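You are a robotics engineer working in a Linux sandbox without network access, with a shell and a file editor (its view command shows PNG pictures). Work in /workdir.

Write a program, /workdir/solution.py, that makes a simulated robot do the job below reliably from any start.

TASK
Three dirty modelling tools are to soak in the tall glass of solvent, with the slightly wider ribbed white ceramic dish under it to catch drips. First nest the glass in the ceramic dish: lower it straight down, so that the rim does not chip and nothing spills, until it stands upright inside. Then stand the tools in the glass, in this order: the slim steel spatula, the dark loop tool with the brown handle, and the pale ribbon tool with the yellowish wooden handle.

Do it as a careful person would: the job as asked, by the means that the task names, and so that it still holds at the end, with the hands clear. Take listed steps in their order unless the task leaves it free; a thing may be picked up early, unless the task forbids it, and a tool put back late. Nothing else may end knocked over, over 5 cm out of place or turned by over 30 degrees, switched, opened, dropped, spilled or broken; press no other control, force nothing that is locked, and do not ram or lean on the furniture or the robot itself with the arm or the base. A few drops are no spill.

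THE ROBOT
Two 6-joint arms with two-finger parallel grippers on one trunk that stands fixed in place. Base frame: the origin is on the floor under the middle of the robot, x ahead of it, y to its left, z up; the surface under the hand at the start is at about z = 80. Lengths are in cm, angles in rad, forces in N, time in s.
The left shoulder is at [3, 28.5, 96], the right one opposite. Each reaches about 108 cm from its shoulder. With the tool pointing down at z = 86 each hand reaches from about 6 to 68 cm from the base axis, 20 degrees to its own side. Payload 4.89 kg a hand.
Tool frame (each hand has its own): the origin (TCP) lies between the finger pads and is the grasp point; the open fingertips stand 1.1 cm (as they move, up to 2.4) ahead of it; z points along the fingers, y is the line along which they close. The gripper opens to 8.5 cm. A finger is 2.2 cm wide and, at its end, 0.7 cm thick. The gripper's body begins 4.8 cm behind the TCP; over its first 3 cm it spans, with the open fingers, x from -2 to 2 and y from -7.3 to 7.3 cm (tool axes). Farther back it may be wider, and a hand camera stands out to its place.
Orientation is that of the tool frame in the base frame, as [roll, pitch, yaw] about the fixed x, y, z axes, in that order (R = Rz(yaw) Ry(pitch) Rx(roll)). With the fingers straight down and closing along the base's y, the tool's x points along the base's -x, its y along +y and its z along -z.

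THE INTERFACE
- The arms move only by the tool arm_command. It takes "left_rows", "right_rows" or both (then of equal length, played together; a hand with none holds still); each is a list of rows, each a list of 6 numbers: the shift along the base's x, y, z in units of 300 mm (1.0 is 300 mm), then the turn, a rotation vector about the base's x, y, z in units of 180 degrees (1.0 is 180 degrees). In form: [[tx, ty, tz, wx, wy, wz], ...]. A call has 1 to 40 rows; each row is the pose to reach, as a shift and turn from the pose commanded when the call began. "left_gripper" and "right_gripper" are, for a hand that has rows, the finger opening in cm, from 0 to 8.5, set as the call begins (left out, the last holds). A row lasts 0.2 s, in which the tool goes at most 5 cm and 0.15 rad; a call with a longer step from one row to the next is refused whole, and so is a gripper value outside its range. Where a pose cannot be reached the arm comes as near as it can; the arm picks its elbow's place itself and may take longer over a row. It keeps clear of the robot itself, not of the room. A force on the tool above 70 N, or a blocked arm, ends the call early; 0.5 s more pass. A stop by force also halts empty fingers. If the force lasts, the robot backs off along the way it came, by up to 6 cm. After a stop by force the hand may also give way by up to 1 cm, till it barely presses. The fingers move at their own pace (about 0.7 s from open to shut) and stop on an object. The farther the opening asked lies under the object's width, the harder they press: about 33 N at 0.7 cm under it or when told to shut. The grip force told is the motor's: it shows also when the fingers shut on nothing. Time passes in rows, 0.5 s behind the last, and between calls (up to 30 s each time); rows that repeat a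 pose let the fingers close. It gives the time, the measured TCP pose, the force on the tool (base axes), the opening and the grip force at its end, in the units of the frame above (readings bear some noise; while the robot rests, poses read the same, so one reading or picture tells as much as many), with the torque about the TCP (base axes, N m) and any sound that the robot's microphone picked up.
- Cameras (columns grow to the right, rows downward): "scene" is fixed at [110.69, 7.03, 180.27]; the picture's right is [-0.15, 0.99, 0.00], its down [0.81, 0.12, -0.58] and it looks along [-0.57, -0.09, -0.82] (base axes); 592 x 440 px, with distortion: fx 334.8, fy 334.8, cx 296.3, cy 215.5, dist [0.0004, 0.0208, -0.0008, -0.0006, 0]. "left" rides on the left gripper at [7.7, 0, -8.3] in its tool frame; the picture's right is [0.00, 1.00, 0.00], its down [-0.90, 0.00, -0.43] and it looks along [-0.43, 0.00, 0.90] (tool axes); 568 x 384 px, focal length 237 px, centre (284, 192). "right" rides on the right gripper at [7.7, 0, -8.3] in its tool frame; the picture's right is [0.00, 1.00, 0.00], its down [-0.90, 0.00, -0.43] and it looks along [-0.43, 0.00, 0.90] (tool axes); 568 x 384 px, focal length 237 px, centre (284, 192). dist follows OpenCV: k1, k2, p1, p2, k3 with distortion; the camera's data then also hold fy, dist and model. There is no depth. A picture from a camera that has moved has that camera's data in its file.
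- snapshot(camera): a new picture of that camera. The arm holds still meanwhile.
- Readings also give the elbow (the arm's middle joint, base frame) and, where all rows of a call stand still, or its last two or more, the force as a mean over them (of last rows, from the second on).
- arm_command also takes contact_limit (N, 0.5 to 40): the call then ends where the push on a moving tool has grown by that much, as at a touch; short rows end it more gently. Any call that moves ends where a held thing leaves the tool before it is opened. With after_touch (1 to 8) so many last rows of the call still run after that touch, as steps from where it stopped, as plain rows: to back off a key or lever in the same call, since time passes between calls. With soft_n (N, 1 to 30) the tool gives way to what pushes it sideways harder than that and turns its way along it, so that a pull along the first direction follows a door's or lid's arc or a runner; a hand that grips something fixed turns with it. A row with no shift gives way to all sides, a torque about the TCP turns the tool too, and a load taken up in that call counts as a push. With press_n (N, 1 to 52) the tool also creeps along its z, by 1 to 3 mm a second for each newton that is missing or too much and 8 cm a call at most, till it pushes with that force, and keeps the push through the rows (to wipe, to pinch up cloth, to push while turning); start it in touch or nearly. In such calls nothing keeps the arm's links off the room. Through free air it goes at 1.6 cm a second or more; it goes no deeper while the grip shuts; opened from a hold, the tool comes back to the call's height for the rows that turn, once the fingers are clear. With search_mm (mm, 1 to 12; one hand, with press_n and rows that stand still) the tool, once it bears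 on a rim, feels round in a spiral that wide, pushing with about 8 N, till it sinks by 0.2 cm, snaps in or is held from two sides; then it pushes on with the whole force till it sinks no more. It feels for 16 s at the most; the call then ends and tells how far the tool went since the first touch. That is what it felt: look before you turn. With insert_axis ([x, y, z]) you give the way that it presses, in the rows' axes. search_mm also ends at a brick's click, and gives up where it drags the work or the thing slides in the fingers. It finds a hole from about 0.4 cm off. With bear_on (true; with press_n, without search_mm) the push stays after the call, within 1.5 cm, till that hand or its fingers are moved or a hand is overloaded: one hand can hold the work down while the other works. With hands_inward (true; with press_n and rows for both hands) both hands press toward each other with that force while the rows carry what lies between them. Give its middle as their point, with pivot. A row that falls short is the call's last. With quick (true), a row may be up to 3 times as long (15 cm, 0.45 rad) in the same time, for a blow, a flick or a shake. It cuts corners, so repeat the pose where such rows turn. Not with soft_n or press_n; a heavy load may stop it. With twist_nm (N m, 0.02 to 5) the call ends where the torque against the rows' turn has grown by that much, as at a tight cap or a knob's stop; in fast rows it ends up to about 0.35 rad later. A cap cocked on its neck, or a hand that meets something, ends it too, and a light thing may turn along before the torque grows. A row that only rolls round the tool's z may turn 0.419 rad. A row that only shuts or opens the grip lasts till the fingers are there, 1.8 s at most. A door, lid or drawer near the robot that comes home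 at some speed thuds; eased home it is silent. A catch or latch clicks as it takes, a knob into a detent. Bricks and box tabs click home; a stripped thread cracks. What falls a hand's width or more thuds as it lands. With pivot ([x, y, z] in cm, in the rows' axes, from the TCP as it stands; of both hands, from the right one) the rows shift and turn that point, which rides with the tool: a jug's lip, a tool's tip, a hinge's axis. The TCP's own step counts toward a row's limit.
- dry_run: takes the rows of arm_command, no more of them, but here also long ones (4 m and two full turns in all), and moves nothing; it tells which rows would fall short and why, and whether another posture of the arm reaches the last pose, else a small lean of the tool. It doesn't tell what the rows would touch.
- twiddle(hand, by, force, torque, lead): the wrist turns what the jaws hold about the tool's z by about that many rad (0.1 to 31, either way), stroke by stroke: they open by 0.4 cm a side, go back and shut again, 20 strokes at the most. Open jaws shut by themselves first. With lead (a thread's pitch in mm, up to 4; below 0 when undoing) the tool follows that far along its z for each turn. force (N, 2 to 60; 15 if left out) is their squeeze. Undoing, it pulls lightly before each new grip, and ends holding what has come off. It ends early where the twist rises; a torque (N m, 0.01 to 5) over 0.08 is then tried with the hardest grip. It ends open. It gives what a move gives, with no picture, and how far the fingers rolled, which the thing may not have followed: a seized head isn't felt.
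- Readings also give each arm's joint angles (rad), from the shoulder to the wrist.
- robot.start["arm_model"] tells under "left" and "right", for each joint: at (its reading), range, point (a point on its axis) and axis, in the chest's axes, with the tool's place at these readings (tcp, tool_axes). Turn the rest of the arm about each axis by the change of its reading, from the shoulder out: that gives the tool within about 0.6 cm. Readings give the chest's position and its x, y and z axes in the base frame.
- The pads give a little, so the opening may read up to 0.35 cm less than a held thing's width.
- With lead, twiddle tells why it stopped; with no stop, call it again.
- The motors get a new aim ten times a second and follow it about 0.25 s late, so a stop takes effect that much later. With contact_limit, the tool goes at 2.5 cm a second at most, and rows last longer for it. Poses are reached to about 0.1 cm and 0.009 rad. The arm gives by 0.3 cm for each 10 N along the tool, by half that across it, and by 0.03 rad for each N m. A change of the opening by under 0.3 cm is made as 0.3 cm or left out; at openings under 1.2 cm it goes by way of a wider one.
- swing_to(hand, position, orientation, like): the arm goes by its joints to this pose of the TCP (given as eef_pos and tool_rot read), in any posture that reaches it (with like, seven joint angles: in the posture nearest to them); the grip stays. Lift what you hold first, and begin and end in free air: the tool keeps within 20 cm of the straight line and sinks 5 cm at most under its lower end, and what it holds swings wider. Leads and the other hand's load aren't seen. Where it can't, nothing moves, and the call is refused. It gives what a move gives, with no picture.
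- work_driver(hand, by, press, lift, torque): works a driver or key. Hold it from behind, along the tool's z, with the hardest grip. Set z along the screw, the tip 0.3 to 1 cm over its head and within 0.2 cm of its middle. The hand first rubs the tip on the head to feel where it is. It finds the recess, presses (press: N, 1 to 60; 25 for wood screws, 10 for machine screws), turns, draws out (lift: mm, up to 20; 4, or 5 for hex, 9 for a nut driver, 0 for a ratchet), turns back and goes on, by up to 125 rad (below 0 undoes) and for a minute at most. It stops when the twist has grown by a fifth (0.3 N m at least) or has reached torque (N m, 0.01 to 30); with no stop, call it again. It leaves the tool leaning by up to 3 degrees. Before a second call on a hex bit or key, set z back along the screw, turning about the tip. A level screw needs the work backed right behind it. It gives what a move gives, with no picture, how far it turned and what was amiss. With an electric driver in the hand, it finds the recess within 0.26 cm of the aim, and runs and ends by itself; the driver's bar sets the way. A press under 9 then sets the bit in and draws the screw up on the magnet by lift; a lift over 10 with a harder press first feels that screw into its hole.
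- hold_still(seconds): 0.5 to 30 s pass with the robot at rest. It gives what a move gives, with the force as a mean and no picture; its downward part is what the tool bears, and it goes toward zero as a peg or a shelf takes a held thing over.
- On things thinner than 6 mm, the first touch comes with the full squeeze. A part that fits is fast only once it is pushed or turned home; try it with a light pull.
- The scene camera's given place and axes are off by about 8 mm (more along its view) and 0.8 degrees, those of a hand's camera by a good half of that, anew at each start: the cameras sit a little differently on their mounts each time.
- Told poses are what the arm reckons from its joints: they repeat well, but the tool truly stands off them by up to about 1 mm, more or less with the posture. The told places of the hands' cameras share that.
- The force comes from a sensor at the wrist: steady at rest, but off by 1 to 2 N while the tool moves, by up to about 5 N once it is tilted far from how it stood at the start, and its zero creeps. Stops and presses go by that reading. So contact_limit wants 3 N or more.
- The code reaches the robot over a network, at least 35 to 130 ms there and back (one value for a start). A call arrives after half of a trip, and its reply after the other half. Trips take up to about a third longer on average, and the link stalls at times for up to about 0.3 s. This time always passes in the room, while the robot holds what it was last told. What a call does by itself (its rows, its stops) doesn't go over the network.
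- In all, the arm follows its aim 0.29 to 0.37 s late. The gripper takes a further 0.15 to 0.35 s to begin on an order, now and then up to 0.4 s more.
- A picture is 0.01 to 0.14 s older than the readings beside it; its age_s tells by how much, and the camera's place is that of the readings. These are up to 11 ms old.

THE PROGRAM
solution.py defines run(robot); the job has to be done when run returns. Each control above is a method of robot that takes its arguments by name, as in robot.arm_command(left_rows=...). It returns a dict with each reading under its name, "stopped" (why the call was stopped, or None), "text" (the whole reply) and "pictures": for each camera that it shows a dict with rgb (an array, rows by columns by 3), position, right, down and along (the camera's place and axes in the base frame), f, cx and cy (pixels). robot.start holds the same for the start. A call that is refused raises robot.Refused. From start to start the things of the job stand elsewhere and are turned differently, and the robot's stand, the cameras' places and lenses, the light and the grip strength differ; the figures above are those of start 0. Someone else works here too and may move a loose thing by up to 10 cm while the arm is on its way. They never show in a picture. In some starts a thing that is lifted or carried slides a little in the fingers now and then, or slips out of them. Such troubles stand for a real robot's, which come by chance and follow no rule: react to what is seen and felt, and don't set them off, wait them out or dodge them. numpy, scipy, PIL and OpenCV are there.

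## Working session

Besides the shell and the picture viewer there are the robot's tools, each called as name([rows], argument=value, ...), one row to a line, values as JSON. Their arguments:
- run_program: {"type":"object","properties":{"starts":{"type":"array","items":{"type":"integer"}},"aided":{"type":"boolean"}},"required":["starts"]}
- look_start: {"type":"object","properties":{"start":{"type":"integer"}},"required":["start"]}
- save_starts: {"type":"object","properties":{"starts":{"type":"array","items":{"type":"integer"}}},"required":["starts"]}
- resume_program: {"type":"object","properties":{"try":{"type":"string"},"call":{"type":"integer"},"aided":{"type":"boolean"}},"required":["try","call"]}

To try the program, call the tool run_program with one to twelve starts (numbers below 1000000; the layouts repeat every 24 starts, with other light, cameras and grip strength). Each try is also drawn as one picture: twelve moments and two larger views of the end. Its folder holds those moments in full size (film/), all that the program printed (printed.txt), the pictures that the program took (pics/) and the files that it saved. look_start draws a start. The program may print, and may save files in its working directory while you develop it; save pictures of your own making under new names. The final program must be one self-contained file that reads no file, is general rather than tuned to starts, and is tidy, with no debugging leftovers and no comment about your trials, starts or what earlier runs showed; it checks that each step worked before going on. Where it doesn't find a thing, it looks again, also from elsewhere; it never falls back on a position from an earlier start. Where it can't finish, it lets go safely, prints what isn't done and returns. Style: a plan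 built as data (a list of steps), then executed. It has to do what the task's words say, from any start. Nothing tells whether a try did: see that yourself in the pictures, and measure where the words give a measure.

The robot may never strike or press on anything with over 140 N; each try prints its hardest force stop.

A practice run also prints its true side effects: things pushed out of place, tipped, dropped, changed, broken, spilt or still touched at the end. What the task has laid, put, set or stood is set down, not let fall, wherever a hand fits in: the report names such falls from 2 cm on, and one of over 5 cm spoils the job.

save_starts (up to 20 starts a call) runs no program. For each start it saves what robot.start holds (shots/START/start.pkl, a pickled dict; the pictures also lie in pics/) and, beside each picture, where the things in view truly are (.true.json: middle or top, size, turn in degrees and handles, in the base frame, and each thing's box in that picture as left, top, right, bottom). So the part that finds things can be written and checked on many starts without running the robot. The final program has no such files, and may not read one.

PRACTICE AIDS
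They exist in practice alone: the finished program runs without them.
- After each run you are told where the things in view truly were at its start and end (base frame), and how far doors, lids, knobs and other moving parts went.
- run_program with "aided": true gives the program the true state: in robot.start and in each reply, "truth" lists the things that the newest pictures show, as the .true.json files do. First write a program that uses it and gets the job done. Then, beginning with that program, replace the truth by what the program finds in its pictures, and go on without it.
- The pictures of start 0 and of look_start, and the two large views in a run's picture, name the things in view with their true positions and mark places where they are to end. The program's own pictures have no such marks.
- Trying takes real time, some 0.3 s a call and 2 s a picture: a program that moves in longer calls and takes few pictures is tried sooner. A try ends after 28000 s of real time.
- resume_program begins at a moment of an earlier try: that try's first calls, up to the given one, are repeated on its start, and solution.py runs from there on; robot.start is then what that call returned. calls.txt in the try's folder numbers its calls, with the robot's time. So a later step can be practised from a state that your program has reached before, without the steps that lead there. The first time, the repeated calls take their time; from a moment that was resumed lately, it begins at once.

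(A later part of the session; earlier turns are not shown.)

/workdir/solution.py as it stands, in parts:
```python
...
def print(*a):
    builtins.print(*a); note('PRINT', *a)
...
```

```bash
cd /workdir && cat src/h_job.py
```

```text
# ---------------------------------------------------------------- the job

# Passes of a hand over the bench: from, to, pictures, the camera's side (degrees), the fingers' slant in x and y.
SURVEY = {
    "right": (((66, -10, 125), (54, -10, 125), 3, 50, (0.9, 0.5)),
              ((82, -22, 125), (58, -22, 125), 4, 70, (0.6, 1.0)),
              ((66, -42, 119), (56, -42, 119), 2, 125, (0.25, -0.1)),
              ((40, -28, 118), (32, -42, 118), 2, 180, (0, 0)),
              ((33, -20, 118), (40, -6, 118), 2, 180, (0, 0))),
    "left": (((32, 40, 118), (40, 28, 118), 2, 180, (0, 0)),
             ((33, 18, 118), (40, 6, 118), 2, 180, (0, 0)),
             ((58, 4, 124), (58, 22, 124), 3, -50, (0.9, -0.3)),
             ((70, 24, 122), (84, 24, 122), 3, -60, (0.55, -0.6)),
             ((88, 32, 125), (66, 32, 125), 4, -75, (0.4, -1.0)),
             ((66, 44, 119), (52, 44, 119), 3, 235, (0.25, 0.1)))}
PARKING = {"left": (38.0, 50.0, 120.0), "right": (38.0, -50.0, 120.0)}
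WORK_AREA = (20.0, -50.0), (116.0, 60.0)
GLASS_WIDTHS, GLASS_SQUEEZE = (5.7, 6.7), 5.2
PINCHES = 6


def ring(centre, radius):
    return centre + radius * SPOKES[::12]


def slanting(side, elevation):
    """A dislike for view directions that are not from this side and height, and for those that cast a shadow."""
    wish = unit(side * [1, 1, 0]) * np.cos(elevation) + UP * np.sin(elevation)
    return lambda directions: (2.5 * np.linalg.norm(directions - wish, axis=1) + 4 * np.abs(directions[:, 2] - wish[2])
                               + 25 * np.maximum(directions[:, 2] - 0.9, 0))


def afresh(dislike, target, earlier):
    """A dislike for view directions that also shuns those of earlier pictures."""
    taken = [unit(picture.position - target) for picture in earlier]
    return lambda directions: dislike(directions) + sum(
        8 * np.maximum(0.6 - np.linalg.norm(directions - direction, axis=1), 0) for direction in taken)


class Job:
    """The steps of the job, and what they learn along the way."""

    def __init__(self, robot):
        self.robot, self.body = robot, Body(robot)
        self.room = Room(self.body)
        self.cameras = {hand: Camera() for hand in HANDS}
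        self.parked = {hand: arm.solve(PARKING[hand], leaning(np.pi))[0][0] for hand, arm in self.body.arms.items()}
        self.surveyed = []        # the survey's pictures
        self.cloud = None         # the surface points that they show
        self.last_seen = {}       # tool: its rod where it lay when last seen, or where it left the hand
        self.laid_out = set()     # the tools that have been put down on the way
        self.missed = []          # hand poses at which a grasp came to nothing

    # ---- moving and looking

    def check(self, stopped):
        if stopped:
            raise Failed(stopped)

    def holds(self, hand, widths):
        return widths[0] < self.body.opening(hand) < widths[1]

    def go(self, hand, goal, load=None, low=False):
        """Take a hand to a posture by a clear way; a load (a rod in the hand's frame) may be kept low."""
        on_hand = hand_balls(self.body.opening(hand), 2.0)
        if self.room.bench is None:
            path = self.body.arms[hand].poses(joint_line([self.body.joints(hand), goal]))
        elif load is None:
            path = self.room.route(hand, goal, on_hand)
        else:
            on_hand = np.vstack([on_hand, padded(load.balls(), 2.2)])
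            path = self.room.route(hand, goal, on_hand, load.middle if low else None)
        self.check(self.body.follow(hand, path, 4.0 if load is None else 2.5))

    def go_to_pose(self, hand, pose, load=None, low=False):
        q, reached = self.body.arms[hand].solve(*pose)
        if not reached[0]:
            raise Failed(f"the {hand} arm cannot reach {np.round(pose[0])}")
        self.go(hand, q[0], load, low)

    def park(self, hand):
        if travel(self.body.joints(hand), self.parked[hand]) > 2:
            self.go(hand, self.parked[hand])
        if self.body.opening(hand) < FULL_OPEN - 0.5:
            self.body.grip(hand, FULL_OPEN)

    def look(self, hand):
        balls = [np.column_stack([centres[0], radii]) for centres, radii in (
            self.body.arms[h].balls(self.body.joints(h), hand_balls(self.body.opening(h))) for h in HANDS)]
        return Picture(self.cameras[hand], self.robot.snapshot(camera=hand)["pictures"][hand], np.vstack(balls))

    def best_view(self, hand, points, distances, dislike, other_postures):
        """The cost and posture of the best view of the points; dislike rates the directions toward the camera."""
        views = [(np.inf, None)]
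        for distance in distances:
            q, directions = self.room.viewpoints(hand, points, distance, other_postures)
            costs = dislike(directions) + strain(q) / 3 + travel(q, self.body.joints(hand)) / 120 + distance / 8
            views += zip(costs + self.room.crowding(hand, q, other_postures), q)
        return min(views, key=lambda view: view[0])

    def watch(self, hand, points, distances, dislike, other_postures=None):
        """Bring a hand's camera to where it sees the points while the other arm goes through these postures."""
        postures = np.vstack([self.body.joints(other(hand)), *([] if other_postures is None else other_postures)])
        _, posture = self.best_view(hand, points, distances, dislike, postures)
        if posture is None:
            raise Failed(f"the {hand} camera finds no clear view")
        self.go(hand, posture)

    def photograph(self, points, distances, dislike, earlier=()):
        """A picture of the points, by whichever hand suits, from another side than the earlier ones."""
        dislike = afresh(dislike, np.mean(points, axis=0), earlier)
        views = {hand: self.best_view(hand, points, distances, dislike, self.parked[other(hand)]) for hand in HANDS}
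        hand = min(HANDS, key=lambda h: views[h][0])
        if views[hand][1] is None:
            raise Failed(f"no camera can get a view of {np.round(np.mean(points, axis=0))}")
        self.park(other(hand))
        if self.body.opening(hand) < FULL_OPEN - 0.5:
            self.park(hand)
        self.go(hand, views[hand][1])
        return self.look(hand)

    def look_round(self, points, distances, sides, elevation=1.0):
        """Pictures of the points from each of these sides, as far as they can be had."""
        pictures = []
        for side in sides:
            with contextlib.suppress(Failed):
                pictures.append(self.photograph(points, distances, slanting(side, elevation), pictures))
        return pictures

    def against_table(self, rim):
        """A dislike for directions that do not show a rim at a slant with the bare table behind it."""
        def dislike(directions):
            behind = ring(rim, 4.5) - (directions * (rim[2] - TABLE_Z) / directions[:, 2:])[:, None]
            bare = self.room.bench.covers(behind) & (self.room.bench.height(behind) < TABLE_Z + 0.3)
            return 5 * np.abs(directions[:, 2] - 0.85) + 4 * (1 - bare.mean(axis=1))
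        return dislike

    # ---- surveying

    def survey_pictures(self):
        pictures, shift = [], self.room.random.uniform(-1.5, 1.5, 3) * [1, 1, 0]
        self.park("left")
        for hand, passes in SURVEY.items():
            for first, last, count, side, slant in passes:
                for p in np.linspace(first, last, count) + shift:
                    self.go_to_pose(hand, (p, aimed([*slant, -1], heading(np.radians(side)))))
                    pictures.append(self.look(hand))
            self.park(hand)
        return pictures

    def survey(self):
        """Calibrate the cameras, find the glass and the dish, and map the bench."""
        pictures = self.survey_pictures()
        calibrate(pictures, list(self.cameras.values()))
        balance_colours(pictures, list(self.cameras.values()))
        for vessel in GLASS, DISH:
            rim = find_rim(pictures, vessel, TABLE_Z + vessel.height)
            if rim is None:
                raise Failed(f"the {vessel.name} is nowhere to be seen")
            self.room.rims[vessel] = rim
        self.surveyed, self.cloud = pictures, surface_points(pictures)
        self.map_bench()

    def map_bench(self):
        """Map the bench without the glass and the dish, whose places are kept apart."""
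        for rim in self.room.rims.values():
            self.cloud = self.cloud[np.linalg.norm(self.cloud[:, :2] - rim[:2], axis=1) > DISH.radius + 2.5]
        self.room.bench = Bench(self.cloud)

    # ---- the glass and the dish

    def sight(self, vessel, pictures, reach=13.0):
        """Take the vessel's place from these pictures, if they show it near where it was."""
        known = self.room.rims[vessel]
        rim = find_rim(pictures, vessel, known[2], known, (reach, reach))
        if rim is not None:
            self.room.rims[vessel] = rim
            return True
        rim, score = fit_rim(pictures, vessel, known)
        return score > 0.7 * RIM_SEEN and np.linalg.norm(rim - known) < 0.4

    def locate(self, vessel):
        """Look for a vessel from one side after another, in ever wider bounds."""
        pictures = []
        for reach in 13.0, 13.0, 20.0, 35.0, 50.0:
            known = self.room.rims[vessel]
            pictures.append(self.photograph(ring(known, 5), (22 + reach / 2,), self.against_table(known), pictures))
            if self.sight(vessel, pictures, reach):
                return
        raise Failed(f"the {vessel.name} is nowhere to be seen")

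    def confirm(self, vessel, watcher, tolerance):
        """Make sure by the watching hand's camera that the vessel still stands about where it did."""
        known, pictures = self.room.rims[vessel], [self.look(watcher)]
        while not self.sight(vessel, pictures):
            if len(pictures) == 3:
                raise Failed(f"the {vessel.name} is not where it was")
            self.watch(watcher, ring(known, 5), (28, 36), afresh(self.against_table(known), known, pictures))
            pictures.append(self.look(watcher))
        if np.linalg.norm(self.room.rims[vessel] - known) > tolerance:
            raise Failed(f"the {vessel.name} has been moved")
        return pictures

    def nest_glass(self):
        self.locate(DISH)
        self.locate(GLASS)
        self.room.settle_glass(self.room.rims[GLASS])
        self.map_bench()
        if not self.room.nested:
            self.move_glass(*self.plan_glass())
        self.check_nested(self.look_into_glass())

    def plan_glass(self):
        """The best way for the glass that the other hand can watch, with that hand's postures at pick and dish."""
        glass, dish = self.room.rims[GLASS], self.room.rims[DISH]
        for plan in glass_plans(self.room, self.parked, self.missed):
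            watcher, lifted = other(plan.hand), plan.rim(plan.beside(glass, dish, OVER_DISH)[0])
            at_glass, at_dish = (self.body.arms[plan.hand].solve(*map(np.array, zip(*poses)))[0]
                                 for poses in plan.way(glass, dish))
            _, dish_view = self.best_view(watcher, np.vstack([ring(dish, 5), ring(lifted, 3.5)]), (28, 34, 42),
                                          self.against_table(lifted), np.vstack([at_glass, at_dish]))
            if dish_view is not None:
                _, glass_view = self.best_view(watcher, ring(glass, 5), (26, 32, 40), self.against_table(glass),
                                               joint_line([self.parked[plan.hand], *at_glass[:2]], 0.3))
                if glass_view is not None:
                    return plan, glass_view, dish_view
        raise Failed("found no way to carry the glass to the dish")

    def move_glass(self, plan, glass_view, dish_view):
        self.missed.append(plan.at(self.room.rims[GLASS], plan.pick))
        self.park(plan.hand)
        self.go(other(plan.hand), glass_view)
        self.take_glass(plan)
        try:
            self.go(other(plan.hand), dish_view)
            self.carry_glass(plan)
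        except Failed:
            self.set_down_glass(plan, centred=False)
            raise
        self.set_down_glass(plan, centred=True)

    def take_glass(self, plan):
        """Slide the open hand round the glass, looking again at each stage, and grip it."""
        hand, watcher, rims = plan.hand, other(plan.hand), self.room.rims
        start = plan.clear_of(rims[GLASS], plan.pick)
        self.go_to_pose(hand, start)
        try:
            for share, tolerance in (0.7, 1.5), (0.0, 0.8):
                self.confirm(GLASS, watcher, tolerance)
                p, R = plan.at(rims[GLASS], plan.pick)
                if self.body.feel(hand, p + share * (plan.clear_of(p, R)[0] - p), R, step=0.45):
                    raise Failed("the hand met something on its way round the glass")
            self.confirm(GLASS, watcher, 0.8)
            self.body.grip(hand, GLASS_SQUEEZE)
            if not self.holds(hand, GLASS_WIDTHS):
                raise Failed("the fingers did not close on the glass")
        except Failed:
            self.body.grip(hand, FULL_OPEN)
            self.body.move(hand, *start, step=1.5)
            raise

    def carry_glass(self, plan):
        """Bring the held glass low over the table to the dish, then over its rim until it hangs over the middle."""
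        hand, watcher, rims = plan.hand, other(plan.hand), self.room.rims
        self.confirm(DISH, watcher, 2.0)
        way = [plan.at(rims[GLASS], plan.pick, CARRY_HEIGHT), plan.beside(rims[GLASS], rims[DISH], CARRY_HEIGHT)]
        self.check(self.body.follow(hand, through([self.body.pose(hand), *way]), 1.2))
        self.raise_glass(plan)
        dish = rims[DISH]
        self.check(self.body.move(hand, *plan.at(dish, plan.place, OVER_DISH), step=1.0))
        pictures = [self.look(watcher)]
        with contextlib.suppress(Failed):
            self.glass_slide(plan, pictures)
        if self.sight(DISH, pictures) and np.linalg.norm(rims[DISH] - dish) > 0.7:
            raise Failed("the dish has been moved")

    def raise_glass(self, plan):
        """Raise the glass beside the dish until its foot is seen to be well over the rim, even if it slides."""
        rims = self.room.rims
        for _ in range(4):
            self.check(self.body.move(plan.hand, *plan.beside(rims[GLASS], rims[DISH], OVER_DISH), step=1.0))
            slid = self.glass_slide(plan, self.confirm(DISH, other(plan.hand), 1.0))
            if plan.height > HIGHEST_HOLD:
                break
            if slid < 0.5:
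                return
        raise Failed("the glass keeps sliding in the fingers")

    def glass_slide(self, plan, pictures):
        """How far the held glass has slid down in the fingers; the plan is set right by that."""
        if not self.holds(plan.hand, GLASS_WIDTHS):
            raise Failed("the glass has slipped out of the hand")
        rim = plan.rim(self.body.pose(plan.hand)[0])
        pictures = [picture.up_to(rim) for picture in (*pictures, self.look(plan.hand))]
< truncated lines 297-304 >
...ower_glass(self, plan):
        """Lower the held glass straight down until it touches. An early touch may mean that it has slid."""
        hand = plan.hand
        for _ in range(2):
            if self.holds(hand, GLASS_WIDTHS):
                self.body.feel(hand, np.r_[self.body.pose(hand)[0][:2], TABLE_Z + LOWEST_HOLD - 0.5], step=0.2)
            if plan.foot(self.body.pose(hand)[0]) < DISH.floor + 0.6:
                return
            with contextlib.suppress(Failed):
                self.glass_slide(plan, [self.look(other(hand))])

    def set_down_glass(self, plan, centred):
        """Set the glass down, in the dish or else beside it; let go and draw the hand back."""
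        hand, rims = plan.hand, self.room.rims
        if centred or plan.foot(self.body.pose(hand)[0]) < DISH.height:
            self.lower_glass(plan)
        here = self.body.pose(hand)
        if self.holds(hand, GLASS_WIDTHS) and plan.foot(here[0]) > DISH.height - 0.5:
            way = [here, plan.at(*here, OVER_DISH), plan.beside(rims[GLASS], rims[DISH], OVER_DISH)]
            self.body.follow(hand, through(way), 1.0)
            self.lower_glass(plan)
        self.body.grip(hand, FULL_OPEN)
        p, R = self.body.pose(hand)
        self.room.settle_glass(p)
        self.body.move(hand, *plan.clear_of(p, R, plan.foot(p)), step=1.0)

    def look_into_glass(self):
        rim = self.room.rims[GLASS]
        sides = np.roll(SPOKES, self.room.random.integers(len(SPOKES)), axis=0)[::10]
        pictures = self.look_round(np.vstack([ring(rim, 3.5), rim - UP * 12]), (24, 30), sides, 0.75)
        if len(pictures) < 2 or not (self.sight(GLASS, pictures) and self.sight(DISH, pictures)):
            raise Failed("the glass and the dish are not to be seen where they were")
        return pictures

    def check_nested(self, pictures):
        rims = self.room.rims
        rim, _ = fit_rim(pictures, GLASS, rims[GLASS], True)
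        if np.linalg.norm((rim - rims[DISH])[:2]) > 1.4 or abs(rim[2] - TABLE_Z - DISH.floor - GLASS.height) > 0.7:
            raise Failed("the glass does not stand upright in the dish")

    # ---- finding a tool

    def examine(self, guess):
        """Look closely at a likely place from three sides, and fit the tool to what is there or near by."""
        tool = guess.tool
        points = guess.at(np.array([0, 0.5, 1]) * tool.length) + UP * 0.5
        pictures = self.look_round(points, (21, 26, 32), (guess.left, -guess.axis, -guess.left))
        if len(pictures) < 2:
            return replace(guess, score=0.0)
        rods = [guess, *distinct(spotted(pictures, self.room.bench, tool, guess.middle, 13.0), 3)]
        return max((refined(pictures, rod) for rod in rods), key=self.merit)

    def merit(self, rod):
        """How sure a match is; 1 is sure enough. It counts for more where the survey showed nothing like it."""
        nearest = sorted(self.surveyed, key=lambda picture: np.linalg.norm(picture.position - rod.middle))
        showing = [picture for picture in nearest if picture.sample(picture.free, rod.at(np.arange(12)))[1].all()
                   and self.room.bench.in_sight(picture.position, rod.middle[None] + UP).all()][:4]
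        before = fit_rod(showing, rod, rod.left, 4.0, (0, 0.1, 0, 0, 0)).score if showing else rod.score
        return (rod.score + 0.8 * max(0.0, 0.7 * rod.score - before)) / rod.tool.sure

    def guesses(self, tool):
        """Likely places of a tool: where it was last and round there, then by the survey, then by a new one."""
        def overview(pictures, count):
            view = top_view(pictures, bench, *WORK_AREA)
            return [laid_on(bench, rod) for rod in lying_candidates(*view, tool, count, True)]

        bench = self.room.bench
        if tool not in self.last_seen:
            self.last_seen[tool] = overview(self.surveyed, 1)[0]
        last = laid_on(bench, self.last_seen[tool])
        yield last
        pictures = self.look_round(ring(last.middle + UP * 3, 4), (34, 42), SPOKES[::16])
        rods = distinct(spotted(pictures, bench, tool, last.middle, 24.0), 8)
        yield from sorted(rods, key=self.merit, reverse=True)[:3]
        yield from overview(self.surveyed, 3)
        yield from sorted(overview(self.survey_pictures(), 12), key=self.merit, reverse=True)[:4]

    def find_tool(self, tool):
        for guess in self.guesses(tool):
            rod = self.examine(guess)
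            merit = self.merit(rod)
            if merit > 0.75 and (merit < 1 or np.linalg.norm(rod.middle - guess.middle) > 4):
                rod = self.examine(rod)
            if self.merit(rod) >= 1:
                self.last_seen[tool] = rod
                return rod
        raise Failed(f"the {tool.name} is nowhere to be seen")

    # ---- standing a tool in the glass

    def stand_tool(self, tool):
        if self.left_at_glass(tool) and self.stands(tool):
            return
        rod = self.find_tool(tool)
        if self.just_missed(rod) and (push := plan_push(self.room, rod, self.parked)):
            self.push_along(push)
            rod = self.find_tool(tool)
        self.bring(plan_grasp(self.room, rod, self.parked, self.missed))
        if not self.stands(tool):
            raise Failed(f"the {tool.name} is not to be seen in the glass")

    def left_at_glass(self, tool):
        return tool in self.last_seen and np.linalg.norm((self.last_seen[tool].middle - self.room.rims[GLASS])[:2]) < 8

    def just_missed(self, rod):
        return any(np.linalg.norm(p - rod.middle) < rod.tool.length / 2 + 2 for p, _ in self.missed[-1:])

    def stands(self, tool):
        """Whether the tool is seen in the nested glass along with the earlier ones; their places are kept."""
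        pictures = self.look_into_glass()
        self.check_nested(pictures)
        rim = self.room.rims[GLASS]
        rods = standing_in(pictures, rim, [*self.room.standing, tool])
        if any(rod.score < rod.tool.standing_sure * (1 if rod.tool is tool else 0.7) for rod in rods.values()):
            return False
        self.room.standing = {tool: replace(rod, butt=rod.butt - rim) for tool, rod in rods.items()}
        return True

    def bring(self, grasp):
        """Take a tool from where it lies into the glass; if that cannot be done, lay it on the table."""
        hand, tool = grasp.hand, grasp.rod.tool
        self.park(other(hand))
        grasp = self.pick_up(grasp)
        held = grasp.held(*self.body.pose(hand))
        try:
            self.check(self.body.follow(hand, through(grasp.lift(*self.body.pose(hand))), 1.0))
            if grasp.makeshift or not (self.holds(hand, tool.firm) or tool in self.laid_out):
                raise Failed(f"the {tool.name} has to be laid out for a better grip")
            self.carry_tool(hand, held)
            self.insert(hand, held)
        except Failed:
            self.last_seen[tool] = held.carried(*self.body.pose(hand))
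            if self.holds(hand, tool.widths):
                self.lay_down(hand, held)
            raise

    def pick_up(self, grasp):
        """Pinch a lying tool, afresh if that may make the grip firmer; give the grasp that holds it."""
        hand, tool, seen = grasp.hand, grasp.rod.tool, grasp.rod.score
        self.go_to_pose(hand, grasp.approach[0])
        self.body.grip(hand, grasp.opening)
        try:
            grasp, swings = self.aim(grasp, seen), (0,)
            for pinches_left in reversed(range(PINCHES)):
                grasp = self.touch_down(grasp, seen, swings)
                self.body.grip(hand, 0.0)
                if not self.holds(hand, tool.widths):
                    raise Failed(f"the fingers did not close on the {tool.name}")
                again = grasp.again(self.room, self.parked)
                if self.holds(hand, tool.firm) or not (again and pinches_left):
                    return grasp
                self.body.grip(hand, again.opening)
                self.check(self.body.move(hand, self.body.pose(hand)[0] + UP * 1.8, step=1.0))
                grasp, swings = again, np.linspace(0.3, -1, 5) * grasp.twist
        except Failed:
            self.missed.append(grasp.pose)
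            self.body.grip(hand, grasp.opening)
            self.body.follow(hand, through([self.body.pose(hand), *grasp.approach[1::-1]]), 1.5)
            raise

    def push_along(self, push):
        """Push a tool by its end with shut fingers, toward where there may be room to pinch it."""
        hand, seen = push.hand, push.rod.score
        self.park(other(hand))
        self.go_to_pose(hand, push.approach[0])
        self.body.grip(hand, 0.0)
        try:
            push = self.touch_down(self.aim(push, seen), seen)
            ahead = unit(push.rod.axis * [1, 1, 0])
            self.body.move(hand, self.body.pose(hand)[0] + UP * 0.15)
            self.body.feel(hand, self.body.pose(hand)[0] + (PUSH_SETBACK + PUSH_STROKE) * ahead, step=0.3)
            self.last_seen[push.rod.tool] = replace(push.rod, butt=push.rod.butt + PUSH_STROKE * ahead)
        finally:
            self.body.follow(hand, through(push.lift(*self.body.pose(hand))), 1.5)

    def touch_down(self, grasp, seen, swings=(0,)):
        """Bring the fingertips down to the ground by the tool; give the grasp as last set right on the way."""
        hand = grasp.hand
        if self.body.feel(hand, *grasp.approach[1], step=0.45):
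            raise Failed(f"the hand met something on its way to the {grasp.rod.tool.name}")
        grasp = self.aim(grasp, seen, swings)
        self.body.feel(hand, *grasp.approach[2], step=0.45)
        self.body.feel(hand, grasp.pose[0] - UP * 1.2, step=0.12)
        return grasp

    def aim(self, grasp, seen, swings=(0,)):
        """The grasp set right by a look from the hand; seen is how well the tool showed when it was found."""
        pictures, side = [self.look(grasp.hand)], grasp.rod.left
        rod = max((fit_rod(pictures, grasp.rod.swung(grasp.grip, swing), side, grasp.grip, (0.15, 0.15, 0, 0.02, 0))
                   for swing in swings), key=lambda rod: rod.score)
        if rod.score < 0.45 * seen and not grasp.makeshift:
            raise Failed(f"the {rod.tool.name} is no longer where it was")
        return replace(grasp, rod=rod) if rod.score > 0.6 * seen else grasp

    def carry_tool(self, hand, held):
        """Bring the tool low to the table by the glass, then raise it over the glass in the other hand's view."""
        watcher, room = other(hand), self.room
        plan = plan_insertion(room, hand, held, self.parked[watcher])
        postures = self.body.arms[hand].solve(plan.p + np.outer([0, plan.hover], UP), [plan.R] * 2)[0]
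        if halt := plan_laying(room, hand, held, self.parked, postures[1]):
            self.go_to_pose(hand, halt, held, low=True)
        rim, side = room.rims[GLASS], plan.R[:, 1]
        backdrop = self.against_table(rim + UP * 8)
        with contextlib.suppress(Failed):
            self.watch(watcher, np.vstack([ring(rim, 3), rim + UP * 14]), (24, 29, 36),
                       lambda directions: backdrop(directions) - 3 * np.abs(directions @ side),
                       np.vstack([postures, joint_line([self.body.joints(hand), postures[1]], 0.4)]))
        self.sight(GLASS, [self.look(watcher)])
        self.hover(hand, held)

    def hover(self, hand, held, blocked=()):
        """Take the held tool to the top of its way into the glass; the other arm makes room if need be."""
        try:
            plan = plan_insertion(self.room, hand, held, None, blocked)
        except Failed:
            self.park(other(hand))
            plan = plan_insertion(self.room, hand, held, None, blocked)
        self.go_to_pose(hand, plan.pose(plan.hover), held)
        return plan

    def insert(self, hand, held):
        """Lower the held tool into the glass until it stands on the floor, and let it go."""
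        watcher, tool, blocked = other(hand), held.tool, []
        for _ in range(4):
            pictures = [self.look(hand), self.look(watcher)]
            if not self.holds(hand, tool.widths):
                raise Failed(f"the {tool.name} has slipped out of the hand")
            held = in_fingers(pictures, held, (PAD_CORNER - held.butt) @ held.axis, *self.body.pose(hand))
            if not self.sight(GLASS, pictures):
                self.confirm(GLASS, watcher, np.inf)
            plan = self.hover(hand, held, blocked)
            lowest = max(plan.least, -1.2)
            if not self.body.feel(hand, *plan.pose(max(lowest, 0) + 1.5), step=0.45):
                self.body.feel(hand, *plan.pose(lowest), step=0.12)
            self.last_seen[tool] = held.carried(*self.body.pose(hand))
            done = not self.holds(hand, tool.widths) or self.body.pose(hand)[0][2] - plan.p[2] < max(lowest + 0.5, 1.7)
            if done:
                self.body.grip(hand, tool.release)
            self.check(self.body.move(hand, *plan.pose(plan.hover), step=1.0))
            if done:
                return
            blocked.append(self.last_seen[tool].tip)
        raise Failed(f"the {tool.name} does not go down into the glass")

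    def lay_down(self, hand, held):
        """Put a held tool down on the bare table, or else on whatever is under it, and let it go."""
        with contextlib.suppress(Failed):
            self.park(other(hand))
            if place := plan_laying(self.room, hand, held, self.parked):
                self.go_to_pose(hand, place, held, low=True)
        if self.holds(hand, held.tool.widths):
            self.body.feel(hand, np.r_[self.body.pose(hand)[0][:2], TABLE_Z], step=0.25)
        self.last_seen[held.tool] = held.carried(*self.body.pose(hand))
        self.laid_out.add(held.tool)
        self.body.grip(hand, TOOL_OPENING)
        self.body.move(hand, self.body.pose(hand)[0] + UP * 6, step=1.5)

    # ---- finishing

    def withdraw(self):
        for hand in HANDS:
            self.park(hand)


PLAN = [
    ("survey the bench", Job.survey, (), 2),
    ("nest the glass in the dish", Job.nest_glass, (), 7),
    ("stand the steel spatula in the glass", Job.stand_tool, (SPATULA,), 16),
    ("stand the dark loop tool in the glass", Job.stand_tool, (LOOP_TOOL,), 16),
    ("stand the pale ribbon tool in the glass", Job.stand_tool, (RIBBON_TOOL,), 16),
    ("take the hands clear", Job.withdraw, (), 2),
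]


def achieved(job, aim, step, arguments, attempts):
    for _ in range(attempts):
        try:
            step(job, *arguments)
            return True
        except Failed as trouble:
            print(f"Trying to {aim}: {trouble}.")
    return False


def run(robot):
    job, undone = Job(robot), []
    for entry in PLAN:
        aim, step, *_ = entry
        if (undone and step is not Job.withdraw) or not achieved(job, *entry):
            undone.append(aim)
    print(f"Not done: {'; '.join(undone)}." if undone else "Done: the glass stands in the dish with the tools in it.")
```

```bash
cd /workdir && grep -v "pic \|MOVED clay\|fit_rod\|plan_insertion\|fit_rim" runs/049_start1029/log.txt | cut -c1-230 | tail -n +50 | head -70
```

```text
  847 1021    feel  -> False (array([ 0.02,  0.06, -0.04]), [-2.4, 0.0, 0.3], 0.0)
  849 1026    feel  -> True (array([0.04, 0.07, 1.41]), [-2.3, 0.4, 0.1], 0.0)
  857 1047    feel  -> False (array([-0.07, -0.04,  0.05]), [-2.1, 0.5, -0.1], 0.0)
  859 1050   push_along  -> None 
  868 1061     grip  -> 8.52 
  875 1068       MOVED dark loop tool [101.1, 14.1, 85.8] -34.0 1 [85.4, 86.3]
  875 1068       MOVED pale ribbon tool [93.9, 5.5, 86.4] -46.0 15 [85.0, 87.8]
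  875 1068       MOVED bamboo board [74.6, 15.7, 86.0] -72.0 0 [85.5, 86.6]
  875 1068       MOVED pliers arm [68.7, 22.6, 87.1] None None None
  875 1068       MOVED long-nosed pliers [65.4, 21.8, 87.1] -124.0 0 [86.5, 87.6]
  875 1068       MOVED brown wooden board [85.7, -14.5, 86.4] -70.0 0 [85.5, 87.3]
  875 1068       MOVED muscle chart [84.0, -17.0, 87.4] None None None
  875 1068       MOVED size list [83.8, -17.0, 87.3] None None None
  885 1080       MOVED purple clay shaper [63.6, -7.5, 85.8] -110.0 1 [85.4, 86.2]
  885 1089    examine  -> Rod(dark l butt [96.53 17.41 86.04] tip [105.51  10.89  85.79] 0.77) ('guess', 'Rod(dark l butt [96.05 17.14 86.06] tip [103.92   9.31  85.99] 0.68)', 'TRUE [101.1, 14.1, 85.8] yaw -34.0 tilt 1 z [85.4, 8
  885 1091   plan_grasp  -> Grasp(left 1.4 lean 53 twist 0)Rod(dark l butt [96.53 17.41 86.04] tip [105.51  10.89  85.79] 0.77) 
  902 1107    grip  -> 2.68 
  902 1107    aim  -> Grasp(left 1.4 lean 53 twist 0)Rod(dark l butt [96.54 17.44 86.04] tip [105.47  10.85  85.79] 0.69) 
  905 1112    feel  -> False (array([-0.03, -0.07, -0.02]), [-2.4, -0.2, 0.2], 2.68)
  905 1112       MOVED dark loop tool [103.0, 6.6, 85.8] -32.0 5 [85.3, 86.4]
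  907 1114    grip  -> 2.68 
  910 1116 PRINT Trying to loop: the dark loop tool is no longer where it was.
  919 1127     grip  -> 8.52 
  933 1153    examine  -> Rod(dark l butt [98.61  9.4  85.86] tip [108.17   3.77  85.95] 0.62) ('guess', 'Rod(dark l butt [96.53 17.41 86.05] tip [105.51  10.89  85.99] 0.77)', 'TRUE [103.0, 6.6, 85.8] yaw -32.0 tilt 5 z [85.3, 86
  977 1208    examine  -> Rod(dark l butt [98.42  9.5  85.72] tip [107.78   3.54  85.63] 0.73) ('guess', 'Rod(dark l butt [98.61  9.4  85.86] tip [108.17   3.77  85.95] 0.62)', 'TRUE [103.0, 6.6, 85.8] yaw -32.0 tilt 5 z [85.3, 86
  977 1209   plan_grasp  -> Grasp(left 1.4 lean 53 twist 0)Rod(dark l butt [98.42  9.5  85.72] tip [107.78   3.54  85.63] 0.73) 
 1002 1232    grip  -> 2.72 
 1002 1233    aim  -> Grasp(left 1.4 lean 53 twist 0)Rod(dark l butt [98.56  9.65 85.72] tip [107.7    3.34  85.63] 0.65) 
 1006 1236    feel  -> False (array([-0.  , -0.04, -0.03]), [-2.9, 0.1, 0.4], 2.72)
 1006 1237    aim  -> Grasp(left 1.4 lean 53 twist 0)Rod(dark l butt [98.51  9.68 85.72] tip [107.66   3.4   85.63] 0.60) 
 1008 1238    feel  -> False (array([0.05, 0.06, 0.01]), [-2.7, 0.3, 0.6], 2.72)
 1010 1242    feel  -> True (array([0.01, 0.06, 1.4 ]), [-1.9, 0.4, 1.1], 2.72)
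 1013 1247    grip  -> 0.76 
 1013 1247   pick_up  -> Grasp(left 1.4 lean 53 twist 0)Rod(dark l butt [98.51  9.68 85.72] tip [107.66   3.4   85.63] 0.60) 
 1015 1252    plan_laying  -> ([40.72  4.72 86.54], [..]) 
 1030 1273       MOVED dark loop tool [38.1, 0.4, 83.9] -120.0 10 [82.5, 85.2]
 1030 1273    sight ['glass'] -> True (array([30.17,  3.11, 95.7 ]), 'TRUE [30.0, 2.9, 88.3] yaw 71.0 tilt 0 z [80.8, 95.8]')
 1040 1287   carry_tool  -> None 
 1040 1288       MOVED dark loop tool [31.2, 1.0, 107.5] -20.0 94 [101.8, 113.1]
 1040 1288    in_fingers  -> Rod(dark l butt [-1.7   0.09  0.67] tip [ 2.97 -0.05 10.74] 0.79) 
 1040 1288    sight ['glass'] -> True (array([30.07,  2.94, 95.7 ]), 'TRUE [30.0, 2.9, 88.3] yaw 71.0 tilt 0 z [80.8, 95.8]')
 1051 1308    feel  -> False (array([ 0.06, -0.02, -0.04]), [-0.5, 0.0, 0.4], 0.72)
 1055 1314    feel  -> False (array([-0.01, -0.01, -0.01]), [-0.8, 0.3, 0.2], 0.72)
 1057 1318    grip  -> 1.36 
 1062 1324   insert  -> None 
 1073 1336     grip  -> 8.52 
 1080 1343       MOVED dark loop tool [29.7, 1.5, 87.5] 14.0 100 [81.9, 93.2]
 1103 1366     sight ['glass'] -> True (array([30.13,  2.95, 95.7 ]), 'TRUE [30.0, 2.9, 88.3] yaw 71.0 tilt 0 z [80.8, 95.8]')
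 1103 1366     sight ['dish'] -> True (array([30.25,  3.08, 84.6 ]), 'TRUE [30.2, 3.1, 82.3] yaw -49.0 tilt 0 z [80.0, 84.6]')
 1103 1368    standing_in  -> (Rod(dark l butt [28.43  1.25 92.92] tip [31.1   1.6  82.15] 0.86), Rod(steel  butt [29.27  6.   97.96] tip [29.92  2.64 82.33] 0.73)) 
 1103 1368   stands ['dark loop tool'] -> True TRUE [29.7, 1.5, 87.5] yaw 14.0 tilt 100 z [81.9, 93.2]
 1110 1373 PRINT Done: the glass stands in the dish with the tools in it.
```

```bash
cd /workdir && cat src/*.py > solution.py && awk 'length>120' src/*.py; cp solution.py /tmp/final.py; python3 unused.py; python3 -c "import solution; print('ok')"; cp -r src src_ctx11a; df -h . | tail -1; free -m
```

```text
unused def run
ok
/dev/vda        252G   13G   69G  16% /
               total        used        free      shared  buff/cache   available
Mem:            3984         417        3328          13         481        3567
Swap:              0           0           0
```

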